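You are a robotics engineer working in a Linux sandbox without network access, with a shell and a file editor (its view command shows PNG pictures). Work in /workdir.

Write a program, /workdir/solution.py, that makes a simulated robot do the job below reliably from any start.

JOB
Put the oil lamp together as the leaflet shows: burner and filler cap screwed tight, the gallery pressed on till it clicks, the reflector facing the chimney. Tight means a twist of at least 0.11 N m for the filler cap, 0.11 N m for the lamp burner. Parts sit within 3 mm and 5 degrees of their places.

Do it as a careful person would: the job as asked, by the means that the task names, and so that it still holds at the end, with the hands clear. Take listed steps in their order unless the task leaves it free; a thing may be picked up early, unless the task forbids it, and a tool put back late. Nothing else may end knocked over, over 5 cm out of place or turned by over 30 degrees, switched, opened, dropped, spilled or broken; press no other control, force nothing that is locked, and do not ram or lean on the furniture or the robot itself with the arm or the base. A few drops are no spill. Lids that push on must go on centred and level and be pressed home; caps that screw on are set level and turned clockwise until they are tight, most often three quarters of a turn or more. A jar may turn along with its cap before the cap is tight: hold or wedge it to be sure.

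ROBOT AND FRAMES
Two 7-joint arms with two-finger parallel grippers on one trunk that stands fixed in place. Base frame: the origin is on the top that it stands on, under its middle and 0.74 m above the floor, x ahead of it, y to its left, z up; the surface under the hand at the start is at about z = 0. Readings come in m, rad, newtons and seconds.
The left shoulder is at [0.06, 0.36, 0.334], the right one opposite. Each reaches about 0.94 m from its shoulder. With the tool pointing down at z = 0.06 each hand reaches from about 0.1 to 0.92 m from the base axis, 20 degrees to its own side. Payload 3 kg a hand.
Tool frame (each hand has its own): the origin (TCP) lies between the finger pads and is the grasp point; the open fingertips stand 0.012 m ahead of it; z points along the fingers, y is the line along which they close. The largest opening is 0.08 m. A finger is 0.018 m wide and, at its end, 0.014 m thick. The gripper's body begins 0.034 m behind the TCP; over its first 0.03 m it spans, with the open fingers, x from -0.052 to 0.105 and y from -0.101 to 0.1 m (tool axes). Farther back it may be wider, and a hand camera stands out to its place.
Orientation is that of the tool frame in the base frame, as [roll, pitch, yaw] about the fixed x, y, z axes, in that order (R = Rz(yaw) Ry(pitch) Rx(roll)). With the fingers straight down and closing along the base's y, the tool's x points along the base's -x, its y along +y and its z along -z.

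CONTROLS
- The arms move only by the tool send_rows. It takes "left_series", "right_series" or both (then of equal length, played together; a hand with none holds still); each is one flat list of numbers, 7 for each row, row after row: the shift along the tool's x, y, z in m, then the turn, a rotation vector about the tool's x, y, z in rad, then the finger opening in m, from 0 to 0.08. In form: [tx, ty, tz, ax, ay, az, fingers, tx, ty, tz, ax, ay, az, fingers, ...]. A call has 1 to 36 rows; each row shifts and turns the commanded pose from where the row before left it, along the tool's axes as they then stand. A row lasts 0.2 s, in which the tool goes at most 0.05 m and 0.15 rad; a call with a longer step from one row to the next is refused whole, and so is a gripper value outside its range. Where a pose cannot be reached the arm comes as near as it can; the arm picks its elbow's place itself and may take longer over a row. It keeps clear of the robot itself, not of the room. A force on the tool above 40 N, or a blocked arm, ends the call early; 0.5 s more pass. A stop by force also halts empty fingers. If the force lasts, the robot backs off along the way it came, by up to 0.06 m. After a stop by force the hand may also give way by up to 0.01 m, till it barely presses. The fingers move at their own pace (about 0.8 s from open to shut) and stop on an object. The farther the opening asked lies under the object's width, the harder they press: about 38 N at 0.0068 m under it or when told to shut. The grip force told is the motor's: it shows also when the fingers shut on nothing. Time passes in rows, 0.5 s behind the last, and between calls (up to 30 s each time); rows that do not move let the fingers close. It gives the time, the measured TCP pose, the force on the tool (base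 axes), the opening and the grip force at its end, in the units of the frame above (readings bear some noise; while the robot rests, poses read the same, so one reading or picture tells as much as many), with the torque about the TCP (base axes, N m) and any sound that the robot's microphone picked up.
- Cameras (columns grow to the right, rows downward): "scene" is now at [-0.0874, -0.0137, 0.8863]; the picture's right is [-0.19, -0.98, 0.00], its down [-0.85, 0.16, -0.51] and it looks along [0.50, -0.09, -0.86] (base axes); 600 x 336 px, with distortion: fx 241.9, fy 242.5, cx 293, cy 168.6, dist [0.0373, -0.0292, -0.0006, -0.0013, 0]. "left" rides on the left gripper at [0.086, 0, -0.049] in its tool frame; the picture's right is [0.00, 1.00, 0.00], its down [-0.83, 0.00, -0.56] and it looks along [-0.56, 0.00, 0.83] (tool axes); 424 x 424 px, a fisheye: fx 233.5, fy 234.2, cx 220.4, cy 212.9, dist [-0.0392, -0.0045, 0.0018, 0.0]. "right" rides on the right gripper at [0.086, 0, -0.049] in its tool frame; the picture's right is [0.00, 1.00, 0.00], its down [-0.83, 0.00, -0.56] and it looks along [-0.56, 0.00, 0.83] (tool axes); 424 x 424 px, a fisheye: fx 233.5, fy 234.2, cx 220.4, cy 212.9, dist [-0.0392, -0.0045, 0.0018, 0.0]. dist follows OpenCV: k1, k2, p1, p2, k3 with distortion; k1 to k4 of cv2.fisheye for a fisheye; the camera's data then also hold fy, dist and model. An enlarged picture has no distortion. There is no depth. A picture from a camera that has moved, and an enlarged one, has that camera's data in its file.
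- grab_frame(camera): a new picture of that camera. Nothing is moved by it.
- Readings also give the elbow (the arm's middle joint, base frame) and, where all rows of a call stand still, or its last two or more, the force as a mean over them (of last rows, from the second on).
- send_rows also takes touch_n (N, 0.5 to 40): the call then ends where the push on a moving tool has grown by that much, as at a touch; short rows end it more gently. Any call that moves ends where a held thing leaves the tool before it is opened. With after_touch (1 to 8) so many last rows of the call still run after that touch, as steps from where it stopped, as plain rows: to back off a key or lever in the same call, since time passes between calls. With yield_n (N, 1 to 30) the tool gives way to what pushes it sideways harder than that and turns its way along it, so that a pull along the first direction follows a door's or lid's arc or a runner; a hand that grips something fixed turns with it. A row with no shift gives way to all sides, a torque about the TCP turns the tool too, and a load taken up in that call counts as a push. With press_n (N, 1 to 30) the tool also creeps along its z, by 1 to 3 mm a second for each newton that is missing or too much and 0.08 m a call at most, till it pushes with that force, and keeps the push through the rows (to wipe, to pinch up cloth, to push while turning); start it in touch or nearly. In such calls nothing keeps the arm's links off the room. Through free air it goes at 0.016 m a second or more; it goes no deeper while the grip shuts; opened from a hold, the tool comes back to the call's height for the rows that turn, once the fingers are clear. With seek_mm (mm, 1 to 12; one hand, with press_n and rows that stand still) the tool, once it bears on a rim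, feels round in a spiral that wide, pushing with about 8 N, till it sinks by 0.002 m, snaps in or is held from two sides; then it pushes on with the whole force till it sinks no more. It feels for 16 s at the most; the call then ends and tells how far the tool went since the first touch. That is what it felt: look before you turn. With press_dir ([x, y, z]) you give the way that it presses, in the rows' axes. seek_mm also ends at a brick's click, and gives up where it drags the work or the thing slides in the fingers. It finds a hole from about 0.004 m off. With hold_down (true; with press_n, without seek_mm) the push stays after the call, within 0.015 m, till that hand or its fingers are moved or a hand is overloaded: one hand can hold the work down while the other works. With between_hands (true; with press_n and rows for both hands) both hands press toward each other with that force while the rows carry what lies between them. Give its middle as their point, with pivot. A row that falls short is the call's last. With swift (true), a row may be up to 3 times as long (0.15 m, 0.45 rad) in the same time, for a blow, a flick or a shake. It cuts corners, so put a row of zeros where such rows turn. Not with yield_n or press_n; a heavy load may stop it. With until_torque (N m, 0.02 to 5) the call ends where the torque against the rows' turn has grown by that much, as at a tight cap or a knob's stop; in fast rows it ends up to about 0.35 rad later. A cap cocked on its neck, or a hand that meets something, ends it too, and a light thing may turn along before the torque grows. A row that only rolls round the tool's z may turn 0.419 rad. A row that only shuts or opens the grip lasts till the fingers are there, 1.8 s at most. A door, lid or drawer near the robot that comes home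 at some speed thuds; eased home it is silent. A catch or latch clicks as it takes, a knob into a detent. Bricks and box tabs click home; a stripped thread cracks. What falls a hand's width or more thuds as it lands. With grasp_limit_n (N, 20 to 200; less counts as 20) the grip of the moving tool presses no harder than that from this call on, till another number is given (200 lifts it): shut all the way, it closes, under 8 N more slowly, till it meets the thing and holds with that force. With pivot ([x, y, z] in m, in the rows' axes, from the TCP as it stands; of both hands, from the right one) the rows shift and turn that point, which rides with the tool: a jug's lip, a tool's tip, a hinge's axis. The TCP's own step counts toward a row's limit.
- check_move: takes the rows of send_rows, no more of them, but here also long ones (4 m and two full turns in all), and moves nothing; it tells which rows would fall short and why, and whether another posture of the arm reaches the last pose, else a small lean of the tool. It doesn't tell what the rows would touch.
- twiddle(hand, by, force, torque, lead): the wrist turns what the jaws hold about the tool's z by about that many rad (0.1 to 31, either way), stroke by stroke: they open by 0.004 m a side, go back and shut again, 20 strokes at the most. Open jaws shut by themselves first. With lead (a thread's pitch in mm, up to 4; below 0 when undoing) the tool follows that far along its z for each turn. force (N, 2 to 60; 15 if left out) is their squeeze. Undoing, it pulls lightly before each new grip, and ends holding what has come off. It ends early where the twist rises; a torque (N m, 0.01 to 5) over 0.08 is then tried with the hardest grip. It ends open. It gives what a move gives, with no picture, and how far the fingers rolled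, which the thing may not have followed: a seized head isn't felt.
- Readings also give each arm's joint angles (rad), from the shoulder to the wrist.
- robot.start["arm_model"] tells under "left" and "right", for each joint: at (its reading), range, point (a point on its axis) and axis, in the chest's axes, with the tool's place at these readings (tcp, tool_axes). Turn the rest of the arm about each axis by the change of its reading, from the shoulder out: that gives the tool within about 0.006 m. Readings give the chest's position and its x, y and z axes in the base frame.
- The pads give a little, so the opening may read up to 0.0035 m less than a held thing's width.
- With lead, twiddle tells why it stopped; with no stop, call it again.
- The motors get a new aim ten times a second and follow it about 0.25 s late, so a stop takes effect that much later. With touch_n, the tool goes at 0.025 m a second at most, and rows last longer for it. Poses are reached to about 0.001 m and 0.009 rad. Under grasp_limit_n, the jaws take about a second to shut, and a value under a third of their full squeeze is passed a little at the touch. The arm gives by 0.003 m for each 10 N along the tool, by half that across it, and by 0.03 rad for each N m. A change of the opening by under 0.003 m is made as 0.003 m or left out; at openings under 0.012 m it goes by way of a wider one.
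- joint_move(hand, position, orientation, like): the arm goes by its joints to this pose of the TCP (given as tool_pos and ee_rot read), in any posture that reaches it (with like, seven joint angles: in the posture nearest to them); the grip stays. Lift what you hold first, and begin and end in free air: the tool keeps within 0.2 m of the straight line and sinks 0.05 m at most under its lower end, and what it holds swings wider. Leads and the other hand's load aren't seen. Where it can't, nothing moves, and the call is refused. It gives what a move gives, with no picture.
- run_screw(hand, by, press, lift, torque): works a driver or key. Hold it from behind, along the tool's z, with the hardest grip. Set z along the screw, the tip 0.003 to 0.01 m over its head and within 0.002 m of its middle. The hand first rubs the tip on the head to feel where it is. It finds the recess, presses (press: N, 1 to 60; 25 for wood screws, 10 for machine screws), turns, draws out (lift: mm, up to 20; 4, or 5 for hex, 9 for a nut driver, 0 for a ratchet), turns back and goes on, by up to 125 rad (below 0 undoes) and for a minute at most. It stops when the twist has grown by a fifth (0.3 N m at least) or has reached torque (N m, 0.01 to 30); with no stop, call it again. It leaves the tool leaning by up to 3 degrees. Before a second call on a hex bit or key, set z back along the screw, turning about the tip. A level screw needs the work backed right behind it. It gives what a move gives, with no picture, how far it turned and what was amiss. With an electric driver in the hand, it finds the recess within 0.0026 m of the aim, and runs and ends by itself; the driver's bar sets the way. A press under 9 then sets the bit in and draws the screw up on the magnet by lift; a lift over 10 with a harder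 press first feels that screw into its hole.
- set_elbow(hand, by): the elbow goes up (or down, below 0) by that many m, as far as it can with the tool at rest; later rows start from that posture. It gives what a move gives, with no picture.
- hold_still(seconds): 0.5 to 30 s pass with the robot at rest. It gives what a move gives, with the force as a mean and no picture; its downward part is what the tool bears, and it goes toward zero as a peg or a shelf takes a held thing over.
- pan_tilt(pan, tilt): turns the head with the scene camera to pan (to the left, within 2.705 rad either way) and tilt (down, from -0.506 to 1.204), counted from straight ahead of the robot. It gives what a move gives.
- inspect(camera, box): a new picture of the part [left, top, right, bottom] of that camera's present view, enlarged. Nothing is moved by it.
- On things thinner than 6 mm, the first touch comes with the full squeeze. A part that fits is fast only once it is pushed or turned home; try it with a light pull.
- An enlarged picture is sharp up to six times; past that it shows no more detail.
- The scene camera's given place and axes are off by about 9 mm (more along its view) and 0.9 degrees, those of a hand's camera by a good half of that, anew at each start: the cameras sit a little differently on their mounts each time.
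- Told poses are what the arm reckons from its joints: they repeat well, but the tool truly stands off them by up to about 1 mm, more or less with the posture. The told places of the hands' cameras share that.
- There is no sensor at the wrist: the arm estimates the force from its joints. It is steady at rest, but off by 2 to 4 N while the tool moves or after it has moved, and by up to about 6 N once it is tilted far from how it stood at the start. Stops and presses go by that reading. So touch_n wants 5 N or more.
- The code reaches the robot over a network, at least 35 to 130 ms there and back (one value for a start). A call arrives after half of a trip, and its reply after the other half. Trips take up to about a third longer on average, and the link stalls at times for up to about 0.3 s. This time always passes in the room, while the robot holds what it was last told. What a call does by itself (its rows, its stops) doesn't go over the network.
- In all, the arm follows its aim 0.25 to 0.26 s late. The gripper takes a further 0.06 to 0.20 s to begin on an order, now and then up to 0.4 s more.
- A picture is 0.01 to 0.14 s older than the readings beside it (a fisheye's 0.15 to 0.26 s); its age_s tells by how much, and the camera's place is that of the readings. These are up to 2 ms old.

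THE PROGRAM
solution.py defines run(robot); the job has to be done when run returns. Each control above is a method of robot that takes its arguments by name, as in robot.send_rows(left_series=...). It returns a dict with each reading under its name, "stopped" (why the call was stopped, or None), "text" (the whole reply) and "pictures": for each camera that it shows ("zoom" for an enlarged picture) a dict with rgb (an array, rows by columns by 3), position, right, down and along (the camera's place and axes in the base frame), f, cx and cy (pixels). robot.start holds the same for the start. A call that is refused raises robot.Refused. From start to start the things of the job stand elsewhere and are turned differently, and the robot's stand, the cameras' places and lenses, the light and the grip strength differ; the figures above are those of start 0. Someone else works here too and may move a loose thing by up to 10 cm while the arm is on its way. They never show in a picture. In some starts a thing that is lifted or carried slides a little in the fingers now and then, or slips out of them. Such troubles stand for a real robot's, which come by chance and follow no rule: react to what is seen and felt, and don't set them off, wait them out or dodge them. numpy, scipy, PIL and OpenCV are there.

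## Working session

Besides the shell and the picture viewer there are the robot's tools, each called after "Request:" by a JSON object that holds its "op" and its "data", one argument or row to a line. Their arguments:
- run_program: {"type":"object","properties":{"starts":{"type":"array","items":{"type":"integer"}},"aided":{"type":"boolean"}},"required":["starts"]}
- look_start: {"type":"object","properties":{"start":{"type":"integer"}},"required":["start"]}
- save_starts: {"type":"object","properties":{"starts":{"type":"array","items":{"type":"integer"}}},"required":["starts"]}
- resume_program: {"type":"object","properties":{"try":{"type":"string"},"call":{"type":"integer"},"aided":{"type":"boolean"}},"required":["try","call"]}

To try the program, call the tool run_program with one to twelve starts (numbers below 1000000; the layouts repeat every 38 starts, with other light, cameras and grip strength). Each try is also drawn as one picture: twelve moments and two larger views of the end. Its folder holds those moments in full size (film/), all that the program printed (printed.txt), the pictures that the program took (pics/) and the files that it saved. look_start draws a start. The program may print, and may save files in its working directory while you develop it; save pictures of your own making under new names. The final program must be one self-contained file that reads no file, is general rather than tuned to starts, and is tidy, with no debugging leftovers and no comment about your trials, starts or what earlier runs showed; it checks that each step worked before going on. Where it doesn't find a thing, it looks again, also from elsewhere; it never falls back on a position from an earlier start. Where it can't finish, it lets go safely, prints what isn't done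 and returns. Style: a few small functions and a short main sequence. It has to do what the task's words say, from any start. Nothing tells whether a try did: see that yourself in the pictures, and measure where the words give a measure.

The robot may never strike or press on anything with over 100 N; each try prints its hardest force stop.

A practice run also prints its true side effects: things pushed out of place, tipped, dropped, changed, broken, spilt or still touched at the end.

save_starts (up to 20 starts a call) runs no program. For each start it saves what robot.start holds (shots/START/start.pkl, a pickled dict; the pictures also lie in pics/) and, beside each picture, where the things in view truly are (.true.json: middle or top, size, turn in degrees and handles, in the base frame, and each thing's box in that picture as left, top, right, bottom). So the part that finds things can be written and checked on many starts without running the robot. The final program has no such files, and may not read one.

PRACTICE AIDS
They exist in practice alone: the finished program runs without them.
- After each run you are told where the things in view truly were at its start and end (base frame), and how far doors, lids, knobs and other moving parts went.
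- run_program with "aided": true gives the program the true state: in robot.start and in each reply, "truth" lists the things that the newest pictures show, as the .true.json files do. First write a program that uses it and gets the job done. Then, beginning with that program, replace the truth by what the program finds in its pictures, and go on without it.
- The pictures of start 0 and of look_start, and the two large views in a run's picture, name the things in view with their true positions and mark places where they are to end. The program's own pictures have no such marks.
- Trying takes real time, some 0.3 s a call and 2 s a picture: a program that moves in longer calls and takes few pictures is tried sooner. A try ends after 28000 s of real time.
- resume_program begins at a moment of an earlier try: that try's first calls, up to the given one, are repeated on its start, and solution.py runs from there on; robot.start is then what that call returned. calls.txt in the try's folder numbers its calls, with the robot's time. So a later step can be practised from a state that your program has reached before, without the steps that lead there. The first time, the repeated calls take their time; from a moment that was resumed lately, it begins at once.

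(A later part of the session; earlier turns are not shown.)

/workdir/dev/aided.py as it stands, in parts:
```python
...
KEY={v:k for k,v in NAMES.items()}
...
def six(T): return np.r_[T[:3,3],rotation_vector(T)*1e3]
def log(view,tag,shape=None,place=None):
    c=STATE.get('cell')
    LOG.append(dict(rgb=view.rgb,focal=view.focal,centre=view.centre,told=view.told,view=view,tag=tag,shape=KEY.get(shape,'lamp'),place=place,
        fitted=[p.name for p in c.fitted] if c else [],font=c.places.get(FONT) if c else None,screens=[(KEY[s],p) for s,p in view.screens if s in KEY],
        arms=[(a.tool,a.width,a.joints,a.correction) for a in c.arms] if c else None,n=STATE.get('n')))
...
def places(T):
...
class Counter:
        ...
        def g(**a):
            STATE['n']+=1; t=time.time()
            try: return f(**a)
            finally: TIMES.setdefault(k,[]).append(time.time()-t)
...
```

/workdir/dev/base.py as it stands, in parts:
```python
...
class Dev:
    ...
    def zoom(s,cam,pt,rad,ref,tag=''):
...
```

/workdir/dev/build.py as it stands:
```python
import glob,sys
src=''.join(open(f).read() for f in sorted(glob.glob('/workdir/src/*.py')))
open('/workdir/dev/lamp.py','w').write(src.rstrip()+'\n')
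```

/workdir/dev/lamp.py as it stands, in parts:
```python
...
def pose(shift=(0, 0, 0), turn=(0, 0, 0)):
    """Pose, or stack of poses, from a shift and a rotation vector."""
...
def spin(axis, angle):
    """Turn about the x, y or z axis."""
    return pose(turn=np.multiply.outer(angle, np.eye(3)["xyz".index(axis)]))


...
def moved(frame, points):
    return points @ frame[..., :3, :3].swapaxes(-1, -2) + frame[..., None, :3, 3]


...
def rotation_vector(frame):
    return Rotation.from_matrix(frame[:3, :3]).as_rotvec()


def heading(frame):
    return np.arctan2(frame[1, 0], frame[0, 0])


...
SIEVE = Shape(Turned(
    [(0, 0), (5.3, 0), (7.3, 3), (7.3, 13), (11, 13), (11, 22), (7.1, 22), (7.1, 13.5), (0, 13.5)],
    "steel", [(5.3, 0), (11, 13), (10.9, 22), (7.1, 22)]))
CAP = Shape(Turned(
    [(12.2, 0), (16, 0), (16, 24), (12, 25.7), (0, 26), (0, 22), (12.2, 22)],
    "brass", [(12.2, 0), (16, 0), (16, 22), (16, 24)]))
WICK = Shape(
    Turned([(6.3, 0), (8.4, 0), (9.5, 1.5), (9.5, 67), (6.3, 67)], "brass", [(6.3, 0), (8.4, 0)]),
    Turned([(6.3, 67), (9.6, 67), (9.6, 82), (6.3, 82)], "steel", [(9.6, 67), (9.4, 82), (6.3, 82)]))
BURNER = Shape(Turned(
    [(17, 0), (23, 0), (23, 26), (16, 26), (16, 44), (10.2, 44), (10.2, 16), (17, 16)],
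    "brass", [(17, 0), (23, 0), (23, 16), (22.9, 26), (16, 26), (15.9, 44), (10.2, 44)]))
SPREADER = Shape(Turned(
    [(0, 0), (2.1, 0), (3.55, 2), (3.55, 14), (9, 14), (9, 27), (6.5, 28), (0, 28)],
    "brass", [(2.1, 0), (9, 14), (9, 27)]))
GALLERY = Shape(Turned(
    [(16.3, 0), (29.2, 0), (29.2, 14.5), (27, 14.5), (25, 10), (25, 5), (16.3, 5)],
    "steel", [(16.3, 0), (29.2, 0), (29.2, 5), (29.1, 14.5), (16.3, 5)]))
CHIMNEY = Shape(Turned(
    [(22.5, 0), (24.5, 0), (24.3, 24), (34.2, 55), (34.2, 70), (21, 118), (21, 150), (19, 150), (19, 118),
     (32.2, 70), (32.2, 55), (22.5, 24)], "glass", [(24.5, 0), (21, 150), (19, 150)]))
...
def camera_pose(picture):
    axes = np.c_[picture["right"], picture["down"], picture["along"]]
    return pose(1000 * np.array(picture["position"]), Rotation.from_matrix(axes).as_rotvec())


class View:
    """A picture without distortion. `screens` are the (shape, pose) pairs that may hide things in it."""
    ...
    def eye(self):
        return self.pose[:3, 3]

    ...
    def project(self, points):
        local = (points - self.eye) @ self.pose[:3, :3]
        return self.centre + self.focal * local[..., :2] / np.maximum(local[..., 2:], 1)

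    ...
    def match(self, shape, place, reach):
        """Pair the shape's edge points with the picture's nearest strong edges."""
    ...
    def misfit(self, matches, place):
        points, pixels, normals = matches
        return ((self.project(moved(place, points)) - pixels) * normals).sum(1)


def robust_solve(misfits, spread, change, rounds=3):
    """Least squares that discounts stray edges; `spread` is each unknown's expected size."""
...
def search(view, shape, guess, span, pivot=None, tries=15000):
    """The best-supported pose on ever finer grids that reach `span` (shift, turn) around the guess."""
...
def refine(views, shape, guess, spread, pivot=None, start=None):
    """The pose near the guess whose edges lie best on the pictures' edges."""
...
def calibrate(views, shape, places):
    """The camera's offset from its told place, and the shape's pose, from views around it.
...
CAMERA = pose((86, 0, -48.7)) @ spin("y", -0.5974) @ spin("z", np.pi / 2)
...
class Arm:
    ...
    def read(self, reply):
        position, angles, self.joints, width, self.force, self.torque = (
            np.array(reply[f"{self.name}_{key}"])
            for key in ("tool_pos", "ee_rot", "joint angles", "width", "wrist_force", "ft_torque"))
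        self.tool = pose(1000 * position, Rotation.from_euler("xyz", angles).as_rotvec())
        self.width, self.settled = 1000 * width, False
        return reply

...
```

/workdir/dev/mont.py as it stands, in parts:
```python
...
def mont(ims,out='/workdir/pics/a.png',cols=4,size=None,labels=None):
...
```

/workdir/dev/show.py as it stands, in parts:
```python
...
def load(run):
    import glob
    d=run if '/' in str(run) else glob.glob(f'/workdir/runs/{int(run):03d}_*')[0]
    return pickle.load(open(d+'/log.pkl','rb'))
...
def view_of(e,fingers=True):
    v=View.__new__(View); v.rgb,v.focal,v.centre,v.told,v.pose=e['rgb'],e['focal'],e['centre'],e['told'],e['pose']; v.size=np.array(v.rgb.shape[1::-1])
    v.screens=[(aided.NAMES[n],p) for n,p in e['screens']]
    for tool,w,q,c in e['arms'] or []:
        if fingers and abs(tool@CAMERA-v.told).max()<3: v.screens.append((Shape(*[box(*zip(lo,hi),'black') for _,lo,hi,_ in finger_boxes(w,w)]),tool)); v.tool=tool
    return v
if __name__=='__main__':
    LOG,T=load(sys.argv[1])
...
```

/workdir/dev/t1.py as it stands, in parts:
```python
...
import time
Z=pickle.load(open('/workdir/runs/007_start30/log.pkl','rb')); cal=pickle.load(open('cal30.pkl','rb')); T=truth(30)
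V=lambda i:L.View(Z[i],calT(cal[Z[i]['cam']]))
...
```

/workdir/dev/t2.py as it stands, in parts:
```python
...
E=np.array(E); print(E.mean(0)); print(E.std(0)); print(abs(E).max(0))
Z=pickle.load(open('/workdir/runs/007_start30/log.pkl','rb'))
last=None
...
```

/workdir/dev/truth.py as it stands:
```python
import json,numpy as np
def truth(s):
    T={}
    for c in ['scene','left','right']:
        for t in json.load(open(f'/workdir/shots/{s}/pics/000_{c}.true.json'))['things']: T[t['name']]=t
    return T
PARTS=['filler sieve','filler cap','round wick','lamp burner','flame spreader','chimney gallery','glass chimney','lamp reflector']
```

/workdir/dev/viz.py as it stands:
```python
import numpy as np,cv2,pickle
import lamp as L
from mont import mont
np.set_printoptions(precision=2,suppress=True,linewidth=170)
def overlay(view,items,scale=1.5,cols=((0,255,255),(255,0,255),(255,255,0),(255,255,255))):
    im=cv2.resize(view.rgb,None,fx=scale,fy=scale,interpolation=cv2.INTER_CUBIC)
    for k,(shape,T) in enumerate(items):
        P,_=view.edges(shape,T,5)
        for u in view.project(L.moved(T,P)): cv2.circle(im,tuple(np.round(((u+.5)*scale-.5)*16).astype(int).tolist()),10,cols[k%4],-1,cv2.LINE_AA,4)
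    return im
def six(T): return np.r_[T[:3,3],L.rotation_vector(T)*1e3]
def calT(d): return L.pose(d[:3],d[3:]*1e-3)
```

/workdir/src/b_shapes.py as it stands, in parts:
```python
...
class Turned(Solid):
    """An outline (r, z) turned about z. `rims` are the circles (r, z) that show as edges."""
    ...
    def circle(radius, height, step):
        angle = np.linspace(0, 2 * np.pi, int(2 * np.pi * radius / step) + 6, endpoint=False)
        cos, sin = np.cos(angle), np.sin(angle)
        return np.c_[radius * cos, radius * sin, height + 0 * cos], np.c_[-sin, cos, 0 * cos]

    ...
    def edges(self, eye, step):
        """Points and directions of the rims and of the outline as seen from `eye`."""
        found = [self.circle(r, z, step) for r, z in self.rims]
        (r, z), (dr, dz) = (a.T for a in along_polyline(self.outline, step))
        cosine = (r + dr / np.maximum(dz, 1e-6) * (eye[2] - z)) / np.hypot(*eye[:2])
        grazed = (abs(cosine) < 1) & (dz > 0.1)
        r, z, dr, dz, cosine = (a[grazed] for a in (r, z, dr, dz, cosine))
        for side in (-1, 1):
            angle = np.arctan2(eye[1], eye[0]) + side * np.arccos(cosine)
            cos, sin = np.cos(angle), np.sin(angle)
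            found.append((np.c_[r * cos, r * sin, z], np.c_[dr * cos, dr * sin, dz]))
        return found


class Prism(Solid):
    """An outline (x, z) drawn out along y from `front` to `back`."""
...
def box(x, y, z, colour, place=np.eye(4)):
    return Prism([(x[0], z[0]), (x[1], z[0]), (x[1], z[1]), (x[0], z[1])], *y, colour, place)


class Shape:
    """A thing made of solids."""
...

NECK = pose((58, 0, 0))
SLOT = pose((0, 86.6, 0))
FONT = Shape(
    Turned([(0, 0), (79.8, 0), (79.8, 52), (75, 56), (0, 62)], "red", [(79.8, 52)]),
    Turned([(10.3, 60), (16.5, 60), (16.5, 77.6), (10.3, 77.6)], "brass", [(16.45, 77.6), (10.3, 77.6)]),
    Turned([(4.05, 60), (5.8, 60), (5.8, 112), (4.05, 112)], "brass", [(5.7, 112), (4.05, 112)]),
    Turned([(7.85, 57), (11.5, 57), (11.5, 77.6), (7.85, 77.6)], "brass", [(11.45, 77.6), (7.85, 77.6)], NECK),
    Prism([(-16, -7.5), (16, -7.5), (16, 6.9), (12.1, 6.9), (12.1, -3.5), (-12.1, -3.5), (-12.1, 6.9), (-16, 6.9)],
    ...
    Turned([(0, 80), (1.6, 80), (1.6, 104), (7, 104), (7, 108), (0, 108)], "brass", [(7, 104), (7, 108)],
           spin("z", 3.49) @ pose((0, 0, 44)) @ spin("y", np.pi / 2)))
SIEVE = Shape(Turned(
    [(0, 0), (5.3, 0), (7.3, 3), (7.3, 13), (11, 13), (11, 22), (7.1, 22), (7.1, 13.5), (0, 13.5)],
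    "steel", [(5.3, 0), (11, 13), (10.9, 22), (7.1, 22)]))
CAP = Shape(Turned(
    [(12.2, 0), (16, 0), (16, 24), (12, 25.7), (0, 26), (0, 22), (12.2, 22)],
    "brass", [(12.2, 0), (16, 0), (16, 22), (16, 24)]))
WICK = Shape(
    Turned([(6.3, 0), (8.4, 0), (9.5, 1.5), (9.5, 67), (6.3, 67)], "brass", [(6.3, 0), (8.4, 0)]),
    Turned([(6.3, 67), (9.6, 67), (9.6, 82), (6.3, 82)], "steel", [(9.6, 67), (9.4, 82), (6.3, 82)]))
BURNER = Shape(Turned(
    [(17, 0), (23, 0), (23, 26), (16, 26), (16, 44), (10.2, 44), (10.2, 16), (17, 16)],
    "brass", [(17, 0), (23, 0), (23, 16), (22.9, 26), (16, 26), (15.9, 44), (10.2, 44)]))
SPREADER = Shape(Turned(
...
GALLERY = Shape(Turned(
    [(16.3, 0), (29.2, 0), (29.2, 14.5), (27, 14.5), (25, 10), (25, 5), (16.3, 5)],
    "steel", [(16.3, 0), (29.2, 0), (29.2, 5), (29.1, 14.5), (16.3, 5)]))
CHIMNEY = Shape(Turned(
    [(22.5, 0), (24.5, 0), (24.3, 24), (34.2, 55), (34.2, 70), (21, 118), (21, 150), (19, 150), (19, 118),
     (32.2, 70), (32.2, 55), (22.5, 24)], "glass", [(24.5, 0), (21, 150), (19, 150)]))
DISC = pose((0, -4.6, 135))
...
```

```bash
cd /workdir/dev && cat > t5.py <<'EOF'
from show import *
import json,glob
np.set_printoptions(precision=2,suppress=True,linewidth=200)
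for run in ('010','011'):
  last=None
  for f in sorted(glob.glob(f'/workdir/runs/{run}_start20/pics/*zoom.json')):
    j=json.load(open(f)); T=camera_pose(j)@inv(CAMERA)
    if last is not None:
        d=T[:3,3]-last[:3,3]; r=np.degrees(rotation_vector(T@inv(last)))
        if norm(d)<2.5 and (norm(d)>.4 or norm(r)>.2) and norm(r)<2:
            print(run,f[-13:-10],T[:3,3].round(0),'yaw',round(np.degrees(heading(T))),d,r,'dir',round(np.degrees(np.arctan2(d[1],d[0]))) if norm(d[:2])>.5 else '-',round(np.degrees(np.arctan2(r[1],r[0]))) if norm(r[:2])>.25 else '-','| tool',T[:3,:3].T@d,T[:3,:3].T@r)
    last=T
EOF
python3 t5.py
```

```text
010 093 [251. -60. 107.] yaw 25 [-0.07  0.21 -0.17] [-0.48  0.01  0.51] dir - 179 | tool [ 0.03 -0.22  0.17] [-0.45 -0.21 -0.5 ]
010 096 [250. -60. 107.] yaw 25 [-1.03  0.21 -0.1 ] [-0.01 -0.01 -0.51] dir 169 - | tool [-0.85 -0.62  0.13] [ 0.01 -0.    0.51]
010 132 [249. -57. 113.] yaw 151 [-0.3   0.   -1.11] [-0.    0.01  0.  ] dir - - | tool [ 0.29 -0.14  1.1 ] [ 0.    0.01 -0.  ]
010 184 [196. -53. 193.] yaw 79 [-0.09 -0.94 -0.09] [-0.   -0.    0.48] dir -95 - | tool [-0.94  0.09  0.09] [-0.01 -0.   -0.48]
010 214 [196. -52. 156.] yaw 75 [-0.18  0.2  -1.4 ] [ 0.   -0.48  0.5 ] dir - -90 | tool [ 0.17 -0.23  1.39] [-0.47  0.13 -0.49]
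010 217 [196. -52. 156.] yaw 74 [-0.05 -0.8   0.62] [-0.49  0.49 -0.51] dir -94 135 | tool [-0.8   0.16 -0.6 ] [ 0.35 -0.6   0.51]
010 275 [197. -53. 144.] yaw 75 [ 0.08 -0.19  0.07] [ 0.5  -0.01 -0.5 ] dir - -1 | tool [-0.16  0.13 -0.07] [0.13 0.49 0.49]
010 278 [198. -52. 143.] yaw 75 [ 1.19  0.3  -0.29] [-0.48  0.02  0.01] dir 14 178 | tool [0.62 1.07 0.27] [-0.11 -0.47  0.  ]
010 305 [198. -53. 146.] yaw 59 [ 0.85 -0.24 -0.27] [-0.02  0.01 -0.5 ] dir -16 - | tool [0.23 0.85 0.28] [-0.01 -0.02  0.5 ]
010 337 [197. -53. 267.] yaw 76 [ 0.19 -0.99 -0.05] [0.02 0.48 0.52] dir -79 87 | tool [-0.91  0.43  0.07] [ 0.45 -0.1  -0.54]
010 340 [197. -53. 267.] yaw 75 [-0.08  0.4   0.42] [-0.01  0.02 -0.52] dir - - | tool [ 0.35 -0.18 -0.43] [ 0.03 -0.01  0.52]
010 374 [212.  26. 210.] yaw 7 [-0.2   0.31  0.8 ] [-0.  0. -0.] dir - - | tool [-0.77 -0.33 -0.28] [ 0. -0.  0.]
011 010 [352. 101. 330.] yaw -140 [ 0.72  0.2  -0.07] [ 0.01 -0.02 -0.  ] dir 16 - | tool [-0.68 -0.31  0.07] [ 0.01 -0.02  0.  ]
011 020 [353. 100. 330.] yaw -140 [ 1.09 -0.51 -0.02] [-0.02  0.    0.01] dir -25 - | tool [-0.51 -1.09  0.03] [ 0.01  0.02 -0.01]
011 023 [353. 101. 330.] yaw -140 [0.39 0.9  0.09] [ 0.01  0.02 -0.01] dir 66 - | tool [-0.88  0.44 -0.09] [-0.02  0.01  0.01]
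011 030 [352. 101. 330.] yaw -140 [-1.58 -0.41  0.02] [ 0.   -0.02 -0.01] dir -165 - | tool [ 1.47  0.7  -0.02] [ 0.01 -0.01  0.01]
011 050 [352. 111. 314.] yaw -140 [-0.12  0.08 -0.12] [ 0.44 -0.22  0.01] dir - -27 | tool [0.04 0.14 0.12] [-0.19 -0.45 -0.01]
011 057 [352. 110. 314.] yaw -140 [-0.16 -0.21  0.12] [ 0.23  0.44 -0.01] dir - 62 | tool [ 0.26 -0.06 -0.12] [-0.46  0.19  0.01]
011 070 [352. 100. 328.] yaw -140 [ 0.89 -0.48 -1.88] [ 0.02 -0.    0.01] dir -28 - | tool [-0.38 -0.94  1.88] [-0.01 -0.01 -0.01]
011 073 [353. 100. 325.] yaw -140 [ 0.13 -0.01 -2.28] [-0.01 -0.03 -0.01] dir - - | tool [-0.09 -0.09  2.28] [ 0.02 -0.01  0.01]
011 077 [353. 101. 324.] yaw -140 [-0.01  0.11 -1.91] [0.01 0.01 0.  ] dir - - | tool [-0.06  0.1   1.91] [-0.02  0.   -0.  ]
```

```bash
cd /workdir/dev && cat > tune.py <<'EOF'
from show import *
from truth import truth
from scipy.optimize import least_squares
np.set_printoptions(precision=2,suppress=True,linewidth=200)
def tune(shape,groups,name):
    """groups: list of (views, place, spread)"""
    s0=shape.solids; rims=[(r,z) for s in s0 for r,z in getattr(s,'rims',[])]
    keys=[]; data=[]
    for gi,(views,place,spread) in enumerate(groups):
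        for v in views:
            P,pix,n=v.match(shape,place,3); r=np.hypot(P[:,0],P[:,1]); k=[]
            for ri,zi in zip(r,P[:,2]):
                m=[x for x in rims if abs(x[0]-ri)<1e-3 and abs(x[1]-zi)<1e-3]
                key=('rim',*m[0]) if m else ('sil',round(ri,2)) if any(abs(ri-o[0])<1e-3 for s in s0 for o in s.outline) else ('cone',int(zi//10)*10)
                if key not in keys: keys.append(key)
                k.append(keys.index(key))
            data.append((gi,v,P,pix,n,np.array(k)))
    K=len(keys); sp=np.r_[np.tile([.5,.5],K),np.concatenate([g[2] for g in groups])]
    def mis(x):
        out=[]
        for gi,v,P,pix,n,k in data:
            d=x[:2*K].reshape(K,2)[k]; r=np.hypot(P[:,0],P[:,1])[:,None]+1e-9
            Q=P+np.c_[P[:,:2]/r*d[:,:1],d[:,1]]; c=x[2*K+6*gi:][:6]
            out.append(v.misfit((Q,pix,n),groups[gi][1]@pose(c[:3],c[3:])))
        return np.concatenate(out)
    x=robust_solve(mis,sp,np.zeros(len(sp)),8); res=mis(x); allk=np.concatenate([d[5] for d in data]); w=np.concatenate([norm(d[4],axis=1) for d in data])
    print(name,len(data),'views')
    for i in sorted(range(K),key=lambda i:keys[i]):
        m=allk==i
        if m.sum()>12: print('   ',keys[i],'n',m.sum(),'w %.2f'%w[m].mean(),'dr %.2f dz %.2f'%tuple(x[2*i:2*i+2]),'med|r| %.2f'%np.median(abs(res[m])))
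    return x
if __name__=='__main__':
    Z=pickle.load(open('/workdir/runs/007_start30/log.pkl','rb')); cal=pickle.load(open('cal30.pkl','rb')); W=aided.places(truth(30))
    print([(i,z['tag']) for i,z in enumerate(Z)])
    V=lambda i:View(Z[i],calT(cal[Z[i]['cam']]),W.items())
    LOG,_=load(10)
    for sh,idx in ((SIEVE,(32,33,34)),(CAP,(45,46,47)),(WICK,(39,40,41)),(BURNER,(42,43,44)),(SPREADER,(35,36,37,38)),(GALLERY,(8,9,10)),(CHIMNEY,(11,12,13))):
        tl=.02*(sh is WICK); vs=[V(i) for i in idx if i<len(Z) and Z[i]['cam']!='scene']; g=search(vs[0],sh,W[sh],(6,6,0,0,0,0)); g=refine(vs,sh,g,(3,3,0,tl,tl,0))
        G=[([v],g,np.array([1,1,.2,tl,tl,0])) for v in vs]
        for e in LOG:
            if e['shape']==aided.KEY[sh] and e['tag']=='loose': G.append(([view_of(e)],e['place'],np.array([1,1,.2,tl,tl,0])))
            if e['shape']==aided.KEY[sh] and e['tag']=='held': G.append(([view_of(e)],e['place'],np.array([3,3,3,.05,.05,0])))
        x=tune(sh,G,aided.KEY[sh]); print('    held shift',x[-6:]*[1,1,1,1e3,1e3,1e3])
EOF
python3 tune.py
```

```text
[(0, 'font'), (1, 'collar'), (2, 'font'), (3, 'collar'), (4, 'font'), (5, 'collar'), (6, 'font'), (7, 'collar'), (8, 'gallery'), (9, 'gallery'), (10, 'gallery'), (11, 'chimney'), (12, 'chimney'), (13, 'refl'), (14, 'disc'), (15, 'refl'), (16, 'disc'), (17, 'refl'), (18, 'disc'), (19, 'refl'), (20, 'disc'), (21, 'font'), (22, 'collar'), (23, 'font'), (24, 'collar'), (25, 'font'), (26, 'collar'), (27, 'font'), (28, 'collar'), (29, 'font'), (30, 'collar'), (31, 'font'), (32, 'collar'), (33, 'filler sieve'), (34, 'filler sieve'), (35, 'filler sieve'), (36, 'flame spreader'), (37, 'flame spreader'), (38, 'flame spreader'), (39, 'round wick'), (40, 'round wick'), (41, 'round wick'), (42, 'lamp burner'), (43, 'lamp burner'),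 (44, 'lamp burner'), (45, 'filler cap'), (46, 'filler cap'), (47, 'filler cap')]Traceback (most recent call last):
  File "/workdir/dev/tune.py", line 43, in <module>
    x=tune(sh,G,aided.KEY[sh]); print('    held shift',x[-6:]*[1,1,1,1e3,1e3,1e3])
  File "/workdir/dev/tune.py", line 26, in tune
    x=robust_solve(mis,sp,np.zeros(len(sp)),8); res=mis(x); allk=np.concatenate([d[5] for d in data]); w=np.concatenate([norm(d[4],axis=1) for d in data])
  File "/workdir/dev/lamp.py", line 357, in robust_solve
    misfit = misfits(change)
  File "/workdir/dev/tune.py", line 22, in mis
    d=x[:2*K].reshape(K,2)[k]; r=np.hypot(P[:,0],P[:,1])[:,None]+1e-9
      ~~~~~~~~~~~~~~~~~~~~^^^
IndexError: arrays used as indices must be of integer (or boolean) type
```

```bash
cd /workdir/dev && sed -i 's/np.array(k)))/np.array(k,int)))/; s/(32,33,34)/(33,34,35)/; s/(35,36,37,38)/(36,37,38)/; s/(11,12,13)/(11,12)/; /enumerate(Z)\])/d' tune.py && python3 tune.py
```

```text
filler sieve 5 views
    ('cone', 0) n 16 w 0.74 dr 0.11 dz -0.07 med|r| 0.11
    ('rim', 5.3, 0) n 26 w 0.75 dr 0.13 dz -0.07 med|r| 0.10
    ('rim', 7.1, 22) n 384 w 0.78 dr -0.15 dz 0.08 med|r| 0.24
    ('rim', 10.9, 22) n 543 w 0.83 dr -0.14 dz 0.03 med|r| 0.19
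    ('rim', 11, 13) n 264 w 0.70 dr -0.26 dz 0.06 med|r| 0.21
    ('sil', np.float64(7.3)) n 16 w 0.75 dr 0.13 dz -0.00 med|r| 0.17
    ('sil', np.float64(11.0)) n 112 w 0.76 dr -0.24 dz 0.00 med|r| 0.26
    held shift [-0.39  0.28 -0.19  1.19 14.44  0.  ]
filler cap 5 views
    ('rim', 16, 0) n 394 w 0.77 dr -0.15 dz -0.05 med|r| 0.45
    ('rim', 16, 22) n 388 w 0.89 dr -0.11 dz -0.01 med|r| 0.43
    ('rim', 16, 24) n 804 w 0.65 dr -0.14 dz -0.09 med|r| 0.27
    ('sil', np.float64(16.0)) n 339 w 0.63 dr -0.08 dz 0.00 med|r| 0.23
    held shift [ 0.1  -0.32  0.3   0.97  3.94  0.  ]
round wick 5 views
    ('rim', 6.3, 82) n 204 w 0.92 dr 0.17 dz 0.07 med|r| 0.05
    ('rim', 9.4, 82) n 286 w 0.94 dr 0.02 dz -0.02 med|r| 0.13
    ('rim', 9.6, 67) n 146 w 0.99 dr 0.03 dz -0.20 med|r| 0.32
    ('sil', np.float64(9.5)) n 510 w 1.00 dr 0.05 dz 0.00 med|r| 0.09
    ('sil', np.float64(9.6)) n 123 w 0.95 dr 0.05 dz -0.00 med|r| 0.26
    held shift [ 0.18  0.14 -0.27 -3.46  2.79  0.  ]
lamp burner 5 views
    ('rim', 10.2, 44) n 391 w 0.88 dr 0.15 dz 0.00 med|r| 0.21
    ('rim', 15.9, 44) n 589 w 0.83 dr -0.07 dz -0.08 med|r| 0.16
    ('rim', 16, 26) n 287 w 0.79 dr -0.10 dz -0.08 med|r| 0.22
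    ('rim', 17, 0) n 14 w 1.30 dr -0.08 dz -0.04 med|r| 0.49
    ('rim', 22.9, 26) n 547 w 0.94 dr -0.11 dz -0.14 med|r| 0.23
    ('rim', 23, 0) n 384 w 1.01 dr -0.19 dz -0.05 med|r| 0.41
    ('rim', 23, 16) n 384 w 0.74 dr -0.17 dz -0.06 med|r| 0.18
    ('sil', np.float64(16.0)) n 210 w 0.99 dr -0.07 dz -0.00 med|r| 0.27
    ('sil', np.float64(23.0)) n 292 w 0.81 dr -0.11 dz -0.00 med|r| 0.22
    held shift [ 0.08 -0.24  0.1  -4.02  0.94  0.  ]
flame spreader 5 views
    ('rim', 9, 14) n 216 w 1.03 dr -0.01 dz 0.07 med|r| 0.32
    ('rim', 9, 27) n 422 w 1.09 dr -0.02 dz -0.07 med|r| 0.28
    ('sil', np.float64(3.55)) n 24 w 0.76 dr -0.05 dz 0.00 med|r| 0.11
    ('sil', np.float64(9.0)) n 140 w 1.14 dr 0.05 dz 0.00 med|r| 0.28
    held shift [ 0.12  0.01  0.08 -5.31 -5.5   0.  ]
chimney gallery 5 views
    ('rim', 16.3, 0) n 276 w 0.96 dr 0.09 dz 0.06 med|r| 0.37
    ('rim', 16.3, 5) n 507 w 1.03 dr 0.08 dz 0.06 med|r| 0.36
    ('rim', 29.1, 14.5) n 923 w 0.52 dr -0.02 dz -0.14 med|r| 0.00
    ('rim', 29.2, 0) n 366 w 0.97 dr -0.17 dz -0.01 med|r| 0.30
    ('rim', 29.2, 5) n 366 w 1.13 dr -0.12 dz 0.00 med|r| 0.37
    ('sil', np.float64(29.2)) n 152 w 0.94 dr -0.11 dz -0.00 med|r| 0.27
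    held shift [ 0.09  0.15  0.03  8.42 -1.38  0.  ]
glass chimney 4 views
    ('cone', 0) n 40 w 0.57 dr 0.23 dz 0.00 med|r| 0.00
    ('cone', 10) n 40 w 0.24 dr 0.14 dz 0.00 med|r| 0.00
    ('cone', 20) n 28 w 0.45 dr 0.09 dz -0.03 med|r| 0.04
    ('cone', 30) n 22 w 0.97 dr 0.12 dz -0.04 med|r| 0.17
    ('cone', 40) n 22 w 0.28 dr 0.03 dz -0.01 med|r| 0.00
    ('cone', 70) n 44 w 0.76 dr -0.26 dz -0.07 med|r| 0.26
    ('cone', 80) n 36 w 0.52 dr -0.23 dz -0.06 med|r| 0.00
    ('cone', 90) n 44 w 0.24 dr -0.20 dz -0.06 med|r| 0.00
    ('cone', 100) n 32 w 0.34 dr -0.06 dz -0.02 med|r| 0.00
    ('cone', 110) n 32 w 0.33 dr 0.10 dz 0.03 med|r| 0.00
    ('rim', 19, 150) n 250 w 1.43 dr -0.15 dz 0.23 med|r| 0.29
    ('rim', 21, 150) n 274 w 1.41 dr 0.01 dz 0.26 med|r| 0.33
    ('rim', 24.5, 0) n 318 w 0.40 dr -0.10 dz -0.05 med|r| 0.00
    ('sil', np.float64(21.0)) n 126 w 1.16 dr 0.05 dz -0.00 med|r| 0.37
    ('sil', np.float64(34.2)) n 60 w 0.65 dr 0.22 dz 0.00 med|r| 0.19
    held shift [ 0.3  -0.21 -0.23 -0.83 -1.93  0.  ]
```

```bash
cd /workdir/dev && python3 - <<'EOF'
s=open('/workdir/src/b_shapes.py').read()
def rep(a,b):
    global s
    assert a in s,a
    s=s.replace(a,b)
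rep('''[(0, 0), (5.3, 0), (7.3, 3), (7.3, 13), (11, 13), (11, 22), (7.1, 22), (7.1, 13.5), (0, 13.5)],
    "steel", [(5.3, 0), (11, 13), (10.9, 22), (7.1, 22)]''','''[(0, 0), (5.4, 0), (7.4, 3), (7.4, 13), (10.75, 13), (10.75, 22), (6.95, 22), (6.95, 13.5), (0, 13.5)],
    "steel", [(5.4, 0), (10.75, 13), (10.75, 22), (6.95, 22)]''')
rep('''[(12.2, 0), (16, 0), (16, 24), (12, 25.7), (0, 26), (0, 22), (12.2, 22)],
    "brass", [(12.2, 0), (16, 0), (16, 22), (16, 24)]''','''[(12.2, 0), (15.87, 0), (15.87, 23.9), (12, 25.4), (0, 26), (0, 22), (12.2, 22)],
    "brass", [(12.2, 0), (15.87, 0), (15.87, 22), (15.87, 23.9)]''')
rep('''[(6.3, 0), (8.4, 0), (9.5, 1.5), (9.5, 67), (6.3, 67)], "brass", [(6.3, 0), (8.4, 0)]''','''[(6.45, 0), (8.4, 0), (9.55, 1.5), (9.55, 67), (6.45, 67)], "brass", [(6.45, 0), (8.4, 0)]''')
rep('''[(6.3, 67), (9.6, 67), (9.6, 82), (6.3, 82)], "steel", [(9.6, 67), (9.4, 82), (6.3, 82)]''','''[(6.45, 67), (9.62, 67), (9.62, 82), (6.45, 82)], "steel", [(9.62, 66.8), (9.42, 82), (6.45, 82)]''')
rep('''[(17, 0), (23, 0), (23, 26), (16, 26), (16, 44), (10.2, 44), (10.2, 16), (17, 16)],
    "brass", [(17, 0), (23, 0), (23, 16), (22.9, 26), (16, 26), (15.9, 44), (10.2, 44)]''','''[(17, 0), (22.85, 0), (22.85, 26), (15.9, 26), (15.9, 44), (10.35, 44), (10.35, 16), (17, 16)],
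    "brass", [(17, 0), (22.85, 0), (22.85, 16), (22.8, 26), (15.9, 26), (15.85, 44), (10.35, 44)]''')
rep('''[(16.3, 0), (29.2, 0), (29.2, 14.5), (27, 14.5), (25, 10), (25, 5), (16.3, 5)],
    "steel", [(16.3, 0), (29.2, 0), (29.2, 5), (29.1, 14.5), (16.3, 5)]''','''[(16.4, 0), (29.07, 0), (29.07, 14.4), (27, 14.4), (25, 10), (25, 5), (16.4, 5)],
    "steel", [(16.4, 0), (29.07, 0), (29.07, 5), (29.07, 14.4), (16.4, 5)]''')
rep('''[(22.5, 0), (24.5, 0), (24.3, 24), (34.2, 55), (34.2, 70), (21, 118), (21, 150), (19, 150), (19, 118),
     (32.2, 70), (32.2, 55), (22.5, 24)], "glass", [(24.5, 0), (21, 150), (19, 150)]''','''[(22.5, 0), (24.5, 0), (24.5, 24), (34.4, 55), (34.4, 68.5), (21, 118), (21, 150), (18.85, 150), (18.85, 118),
     (32.2, 70), (32.2, 55), (22.5, 24)], "glass", [(24.5, 0), (21, 150), (18.85, 150)]''')
open('/workdir/src/b_shapes.py','w').write(s)
EOF
python3 build.py; cat > t6.py <<'EOF'
from show import *
LOG,_=load(10); ims=[]
noknob=Shape(*FONT.solids[:-1])
for arm,idx in (('left',(9,10,11,12)),('right',(13,14,15,16))):
    vs=[view_of(LOG[i]) for i in idx]; F=pose((191.2,-56.3,0),(0,0,-.09))
    pl=[refine([v],noknob,search(v,noknob,F,(3,3,0,0,0,.1)),(3,3,3,.01,.01,.03)) for v in vs]
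    for v in vs: v.pose=v.told
    c,F=calibrate(vs,noknob,[v.told@inv(LOG[i]['pose'])@p for v,i,p in zip(vs,idx,pl)])
    print(arm,six(c),six(F))
    for v in vs:
        for ctr in ((-95,-35,44),(0,87,35)):
            u=v.project(moved(F,np.array(ctr,float)))[0]; w=View.__new__(View); w.__dict__.update(v.__dict__); s=4
            M=np.array([[s,0,160-s*u[0]],[0,s,160-s*u[1]]]); w.rgb=cv2.warpAffine(v.rgb,M,(320,320),flags=cv2.INTER_CUBIC); w.focal=v.focal*s; w.centre=v.centre*s+M[:,2]; w.size=np.array([320,320])
            ims.append(overlay(w,[(FONT,F)],1))
mont(ims[::2]+ims[1::2],cols=4)
EOF
python3 t6.py
```

```text
left [ 2.79  3.95 -4.68 16.17  6.31  2.11] [191.32 -56.43  -0.02   0.     0.   -77.8 ]
right [ 6.57  0.21  5.38  3.11  5.29 -0.83] [191.11 -56.28   0.01   0.     0.   -92.88]
```

View /workdir/pics/a.png

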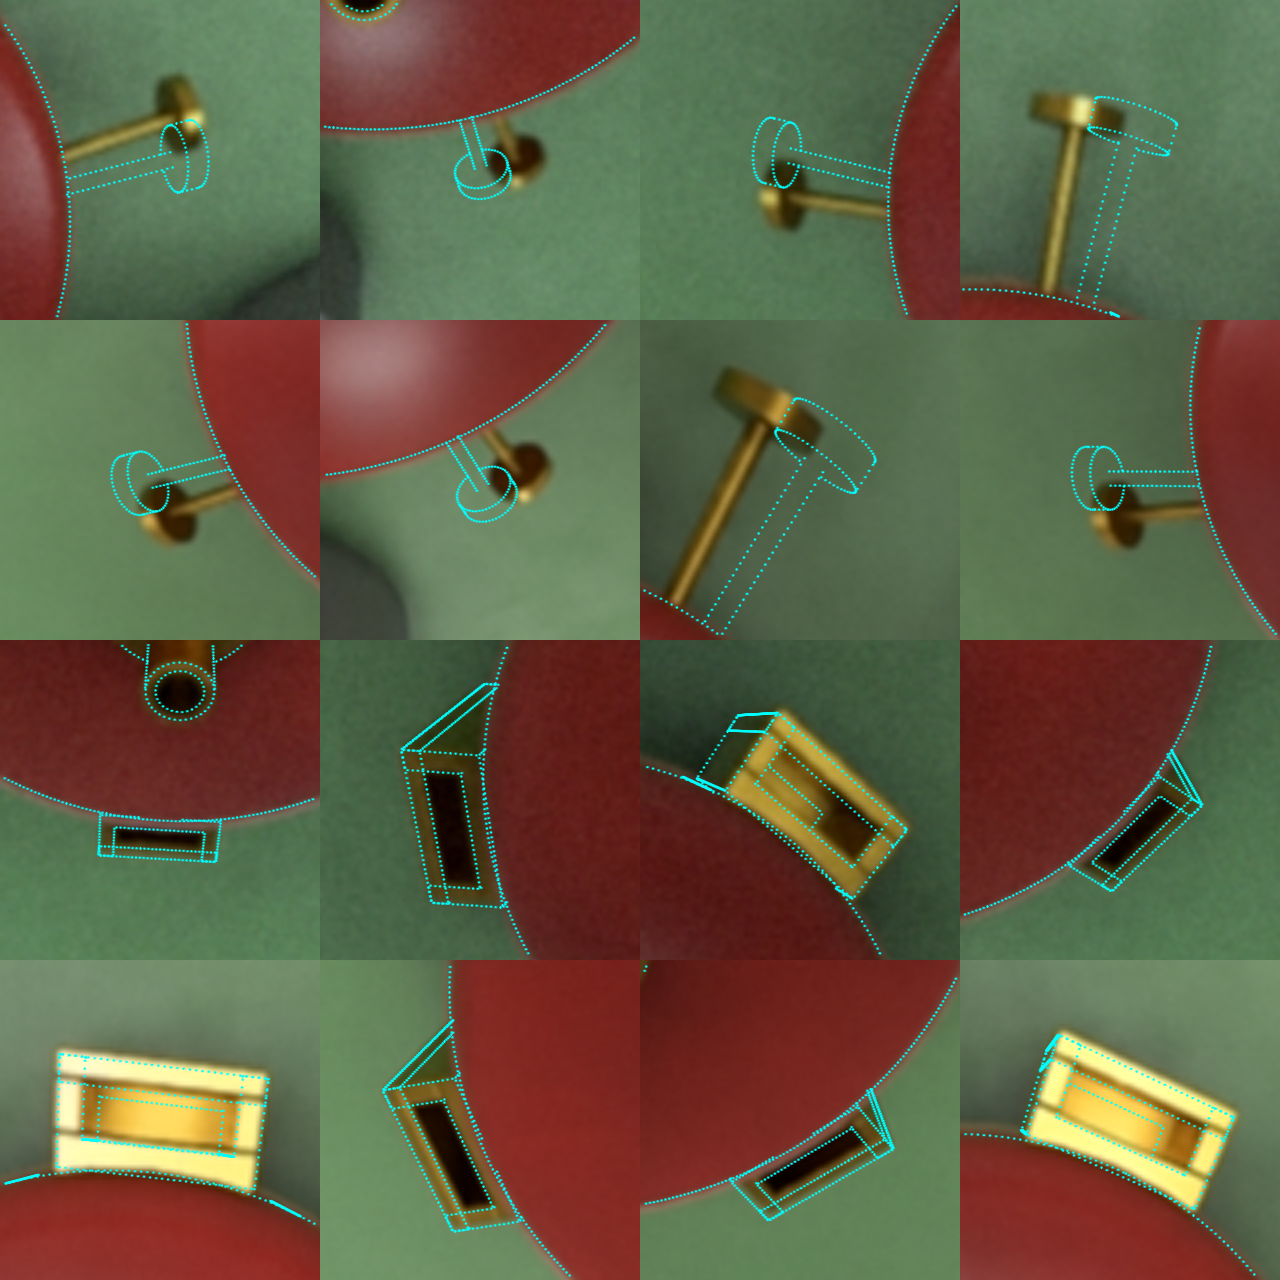

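```bash
cd /workdir/dev && python3 - <<'EOF'
s=open('/workdir/src/b_shapes.py').read()
def rep(a,b):
    global s
    assert a in s,a
    s=s.replace(a,b)
rep('''        (r, z), (dr, dz) = (a.T for a in along_polyline''','''        sides = np.diff(self.outline, axis=0)[:, ::-1] * (1, -1)
        for corner, *normals in zip(self.outline[1:], sides, np.roll(sides, -1, axis=0)):
            if corner[0] > 0 and all(norm(corner - rim) > 0.5 for rim in self.rims):
                points, directions = self.circle(*corner, step)
                facing = np.c_[points[:, :2] @ eye[:2] / corner[0] - corner[0], eye[2] - points[:, 2]] @ np.transpose(normals)
                found.append((points[facing.prod(1) < 0], directions[facing.prod(1) < 0]))
        (r, z), (dr, dz) = (a.T for a in along_polyline''')
rep('''[(0, 0), (79.8, 0), (79.8, 52), (75, 56), (0, 62)], "red", [(79.8, 52)]''','''[(0, 0), (78, 0), (80, 3), (80, 50), (79.2, 53), (77.5, 55), (74, 56.5), (0, 62)], "red"''')
rep('''spin("z", 3.49)''','''spin("z", 3.578)''')
rep('''[(22.5, 0), (24.5, 0), (24.5, 24), (34.4, 55), (34.4, 68.5), (21, 118), (21, 150), (18.85, 150), (18.85, 118),
     (32.2, 70), (32.2, 55), (22.5, 24)], "glass", [''','''[(0, 0), (24.5, 0), (24.5, 24), (34.4, 55), (34.4, 68.5), (21, 118), (21, 150), (0, 150)],
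    "glass", [''')
open('/workdir/src/b_shapes.py','w').write(s)
EOF
python3 build.py; cat > tune2.py <<'EOF'
from show import *
from truth import truth
np.set_printoptions(precision=2,suppress=True,linewidth=200)
def tune(shape,groups):
    """groups: (views, place, pose spread, mount spread); per-solid shift + per-circle dr,dz"""
    keys=[]; data=[]; S=shape.solids
    for gi,(views,place,_,_) in enumerate(groups):
        for v in views:
            scr=v.screens; v.screens=scr+[(shape,place)]
            for si,s in enumerate(S):
                sub=Shape(s); sub.__dict__['middle']=shape.middle; sub.__dict__['radius']=shape.radius
                P,pix,n=v.match(sub,place,3)
                if not len(P): continue
                Q=moved(inv(s.place),P); r=np.hypot(Q[:,0],Q[:,1]); k=[]
                for ri,zi in zip(r,Q[:,2]):
                    if isinstance(s,Turned):
                        m=[tuple(x) for x in [*s.rims,*s.outline] if abs(x[0]-ri)<1e-3 and abs(x[1]-zi)<1e-3]
                        key=(si,'rim',float(m[0][0]),float(m[0][1])) if m else (si,'sil',float(round(ri,2))) if any(abs(ri-o[0])<1e-3 for o in s.outline) else (si,'cone',int(zi//10)*10)
                    else: key=(si,'prism')
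                    if key not in keys: keys.append(key)
                    k.append(keys.index(key))
                data.append((gi,si,v,v.pose.copy(),Q,pix,n,np.array(k,int)))
            v.screens=scr
    K=len(keys); NS=len(S)
    sp=np.r_[np.concatenate([[.5,.5] if k[1]!='prism' else [0,0] for k in keys]),np.concatenate([[0,0,0] if abs(s.place-np.eye(4)).max()==0 else [1,1,1] if not np.allclose(s.place,NECK) else [1,0,0] for s in S]),np.concatenate([np.r_[g[2],g[3]] for g in groups])]
    def mis(x):
        out=[]
        for gi,si,v,p0,P,pix,n,k in data:
            d=x[:2*K].reshape(K,2)[k]; r=np.hypot(P[:,0],P[:,1])[:,None]+1e-9
            Q=moved(S[si].place,P+np.c_[P[:,:2]/r*d[:,:1],d[:,1]])+x[2*K+3*si:][:3]; c=x[2*K+3*NS+12*gi:][:12]
            v.pose=p0@pose(c[6:9],c[9:]); out.append(v.misfit((Q,pix,n),groups[gi][1]@pose(c[:3],c[3:6])))
        return np.concatenate(out)
    x=robust_solve(mis,sp,np.zeros(len(sp)),5); res=mis(x); allk=np.concatenate([d[7] for d in data]); w=np.concatenate([norm(d[6],axis=1) for d in data])
    for i in sorted(range(K),key=lambda i:keys[i]):
        m=allk==i
        if m.sum()>12: print('   ',keys[i],'n',m.sum(),'w %.2f'%w[m].mean(),'dr %.2f dz %.2f'%tuple(x[2*i:2*i+2]),'med|r| %.2f'%np.median(abs(res[m])))
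    print('solid shifts',x[2*K:][:3*NS].reshape(-1,3).tolist().__repr__() if 0 else x[2*K:][:3*NS].reshape(-1,3).round(2).tolist()); print(x[2*K+3*NS:].reshape(-1,12)*np.tile([1,1,1,1e3,1e3,1e3],2))
if __name__=='__main__':
    G=[]; ms=[2,2,2,.005,.005,.005]; ps=[2,2,.1,0,0,.02]
    Z=pickle.load(open('/workdir/runs/007_start30/log.pkl','rb')); cal=pickle.load(open('cal30.pkl','rb')); W=aided.places(truth(30))
    for idx in (range(0,8),range(21,33)):
        vs=[View(Z[i],calT(cal[Z[i]['cam']]),[t for t in W.items() if t[0] is not FONT]) for i in idx]
        G.append((vs,refine(vs,FONT,W[FONT],(3,3,0,0,0,.02)),ps,ms))
    LOG,_=load(10)
    for idx in ((9,10,11,12,19,20),(13,14,15,16)):
        vs=[view_of(LOG[i]) for i in idx]
        for v in vs: v.screens=[t for t in v.screens if t[0] is not FONT]
        G.append((vs,refine(vs,FONT,pose((191.2,-56.3,0),(0,0,-.085)),(3,3,0,0,0,.02)),ps,ms))
    tune(FONT,G)
EOF
time python3 tune2.py
```

```text
    (0, 'cone', 50) n 111 w 1.33 dr -0.17 dz 0.09 med|r| 0.37
    (0, 'rim', 77.5, 55.0) n 765 w 0.54 dr 0.29 dz 0.43 med|r| 0.00
    (0, 'rim', 79.2, 53.0) n 2400 w 1.04 dr -0.25 dz 0.68 med|r| 0.19
    (0, 'rim', 80.0, 3.0) n 359 w 1.03 dr -0.30 dz 0.15 med|r| 0.44
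    (0, 'rim', 80.0, 50.0) n 1147 w 1.47 dr -0.46 dz 0.18 med|r| 0.35
    (0, 'sil', 80.0) n 576 w 1.28 dr -0.39 dz 0.02 med|r| 0.46
    (1, 'rim', 10.3, 77.6) n 803 w 1.54 dr -0.00 dz 0.14 med|r| 0.38
    (1, 'rim', 16.45, 77.6) n 1283 w 1.50 dr 0.05 dz -0.45 med|r| 0.49
    (1, 'sil', 16.5) n 472 w 1.38 dr -0.09 dz -0.00 med|r| 0.64
    (2, 'rim', 4.05, 112.0) n 461 w 1.57 dr -0.04 dz -0.28 med|r| 0.48
    (2, 'rim', 5.7, 112.0) n 590 w 0.92 dr -0.11 dz -0.15 med|r| 0.22
    (2, 'sil', 5.8) n 1272 w 1.18 dr 0.15 dz -0.00 med|r| 0.45
    (3, 'rim', 7.85, 57.0) n 68 w 0.45 dr 0.17 dz 0.06 med|r| 0.00
    (3, 'rim', 7.85, 77.6) n 840 w 1.52 dr -0.06 dz 0.04 med|r| 0.36
    (3, 'rim', 11.45, 77.6) n 1150 w 1.36 dr -0.04 dz -0.43 med|r| 0.37
    (3, 'rim', 11.5, 57.0) n 180 w 0.49 dr -0.18 dz -0.14 med|r| 0.00
    (3, 'sil', 11.5) n 593 w 1.33 dr -0.14 dz 0.00 med|r| 0.51
    (4, 'prism') n 1593 w 1.19 dr 0.00 dz 0.00 med|r| 0.38
    (5, 'prism') n 1235 w 1.06 dr 0.00 dz 0.00 med|r| 0.26
    (6, 'rim', 1.6, 80.0) n 21 w 1.02 dr -0.03 dz -0.02 med|r| 0.32
    (6, 'rim', 1.6, 104.0) n 17 w 1.01 dr -0.08 dz 0.11 med|r| 0.57
    (6, 'rim', 7.0, 104.0) n 411 w 1.09 dr 0.44 dz -0.05 med|r| 0.35
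    (6, 'rim', 7.0, 108.0) n 233 w 0.90 dr 0.23 dz -0.17 med|r| 0.13
    (6, 'sil', 1.6) n 316 w 1.15 dr -0.27 dz 0.00 med|r| 0.69
    (6, 'sil', 7.0) n 92 w 1.11 dr 0.46 dz 0.00 med|r| 0.24
solid shifts [[0.0, 0.0, 0.0], [0.0, 0.0, 0.0], [0.0, 0.0, 0.0], [-0.19, 0.0, 0.0], [-0.06, 0.01, -0.46], [-0.14, 0.09, -0.61], [0.49, 0.2, 0.05]]
[[-0.15 -0.12  0.    0.    0.    0.53  0.44  0.18  1.25  1.78 -1.64 -0.33]
 [ 0.1  -0.01 -0.    0.    0.   -0.28 -0.04 -0.06  0.19  0.23  0.01 -0.31]
 [ 0.09  0.09  0.    0.    0.   -3.21  0.58 -1.06  0.38 -4.58 -3.54  3.41]
 [ 0.01 -0.03  0.    0.    0.    0.11  0.21 -0.89  0.13 -4.63 -0.94 -0.74]]
real	0m14.025s
user	0m19.786s
sys	0m0.379s
```

```bash
cd /workdir/dev && python3 - <<'EOF'
s=open('/workdir/src/b_shapes.py').read()
a=s.index('NECK = pose'); b=s.index('SIEVE = ')
s=s[:a]+'''NECK = pose((57.9, 0, 0))
SLOT = pose((0, 86.6, 0))
FONT = Shape(
    Turned([(0, 0), (78, 0), (79.7, 3), (79.6, 50.2), (79, 53.6), (77.7, 55.4), (74, 56.8), (0, 62)], "red"),
    Turned([(10.3, 60), (16.45, 60), (16.45, 77.3), (10.3, 77.6)], "brass", [(16.45, 77.3), (10.3, 77.6)]),
    Turned([(4.05, 60), (5.9, 60), (5.9, 111.8), (4.05, 111.8)], "brass", [(5.65, 111.8), (4.05, 111.8)]),
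    Turned([(7.8, 56), (11.4, 56), (11.4, 77.3), (7.8, 77.6)], "brass", [(11.4, 77.3), (7.8, 77.6)], NECK),
    Prism([(-16, -7.5), (16, -7.5), (16, 6.9), (12.1, 6.9), (12.1, -3.5), (-12.1, -3.5), (-12.1, 6.9), (-16, 6.9)],
          -51.6, -6, "brass", SLOT @ spin("x", -np.pi / 2)),
    box((-16, 16), (3.5, 6.9), (6, 51.6), "brass", SLOT),
    Turned([(0, 80), (1.4, 80), (1.4, 103.5), (7.4, 103.5), (7.4, 107.4), (0, 107.4)], "brass",
           [(7.4, 103.5), (7.4, 107.4)], spin("z", 3.578) @ pose((0, 0, 44)) @ spin("y", np.pi / 2)))
'''+s[b:]
open('/workdir/src/b_shapes.py','w').write(s)
EOF
python3 build.py; python3 show.py 10 "[33,36,41,43,46,48,51,52,53,54,55,56]" 4 1
```

```text
(no output)
```

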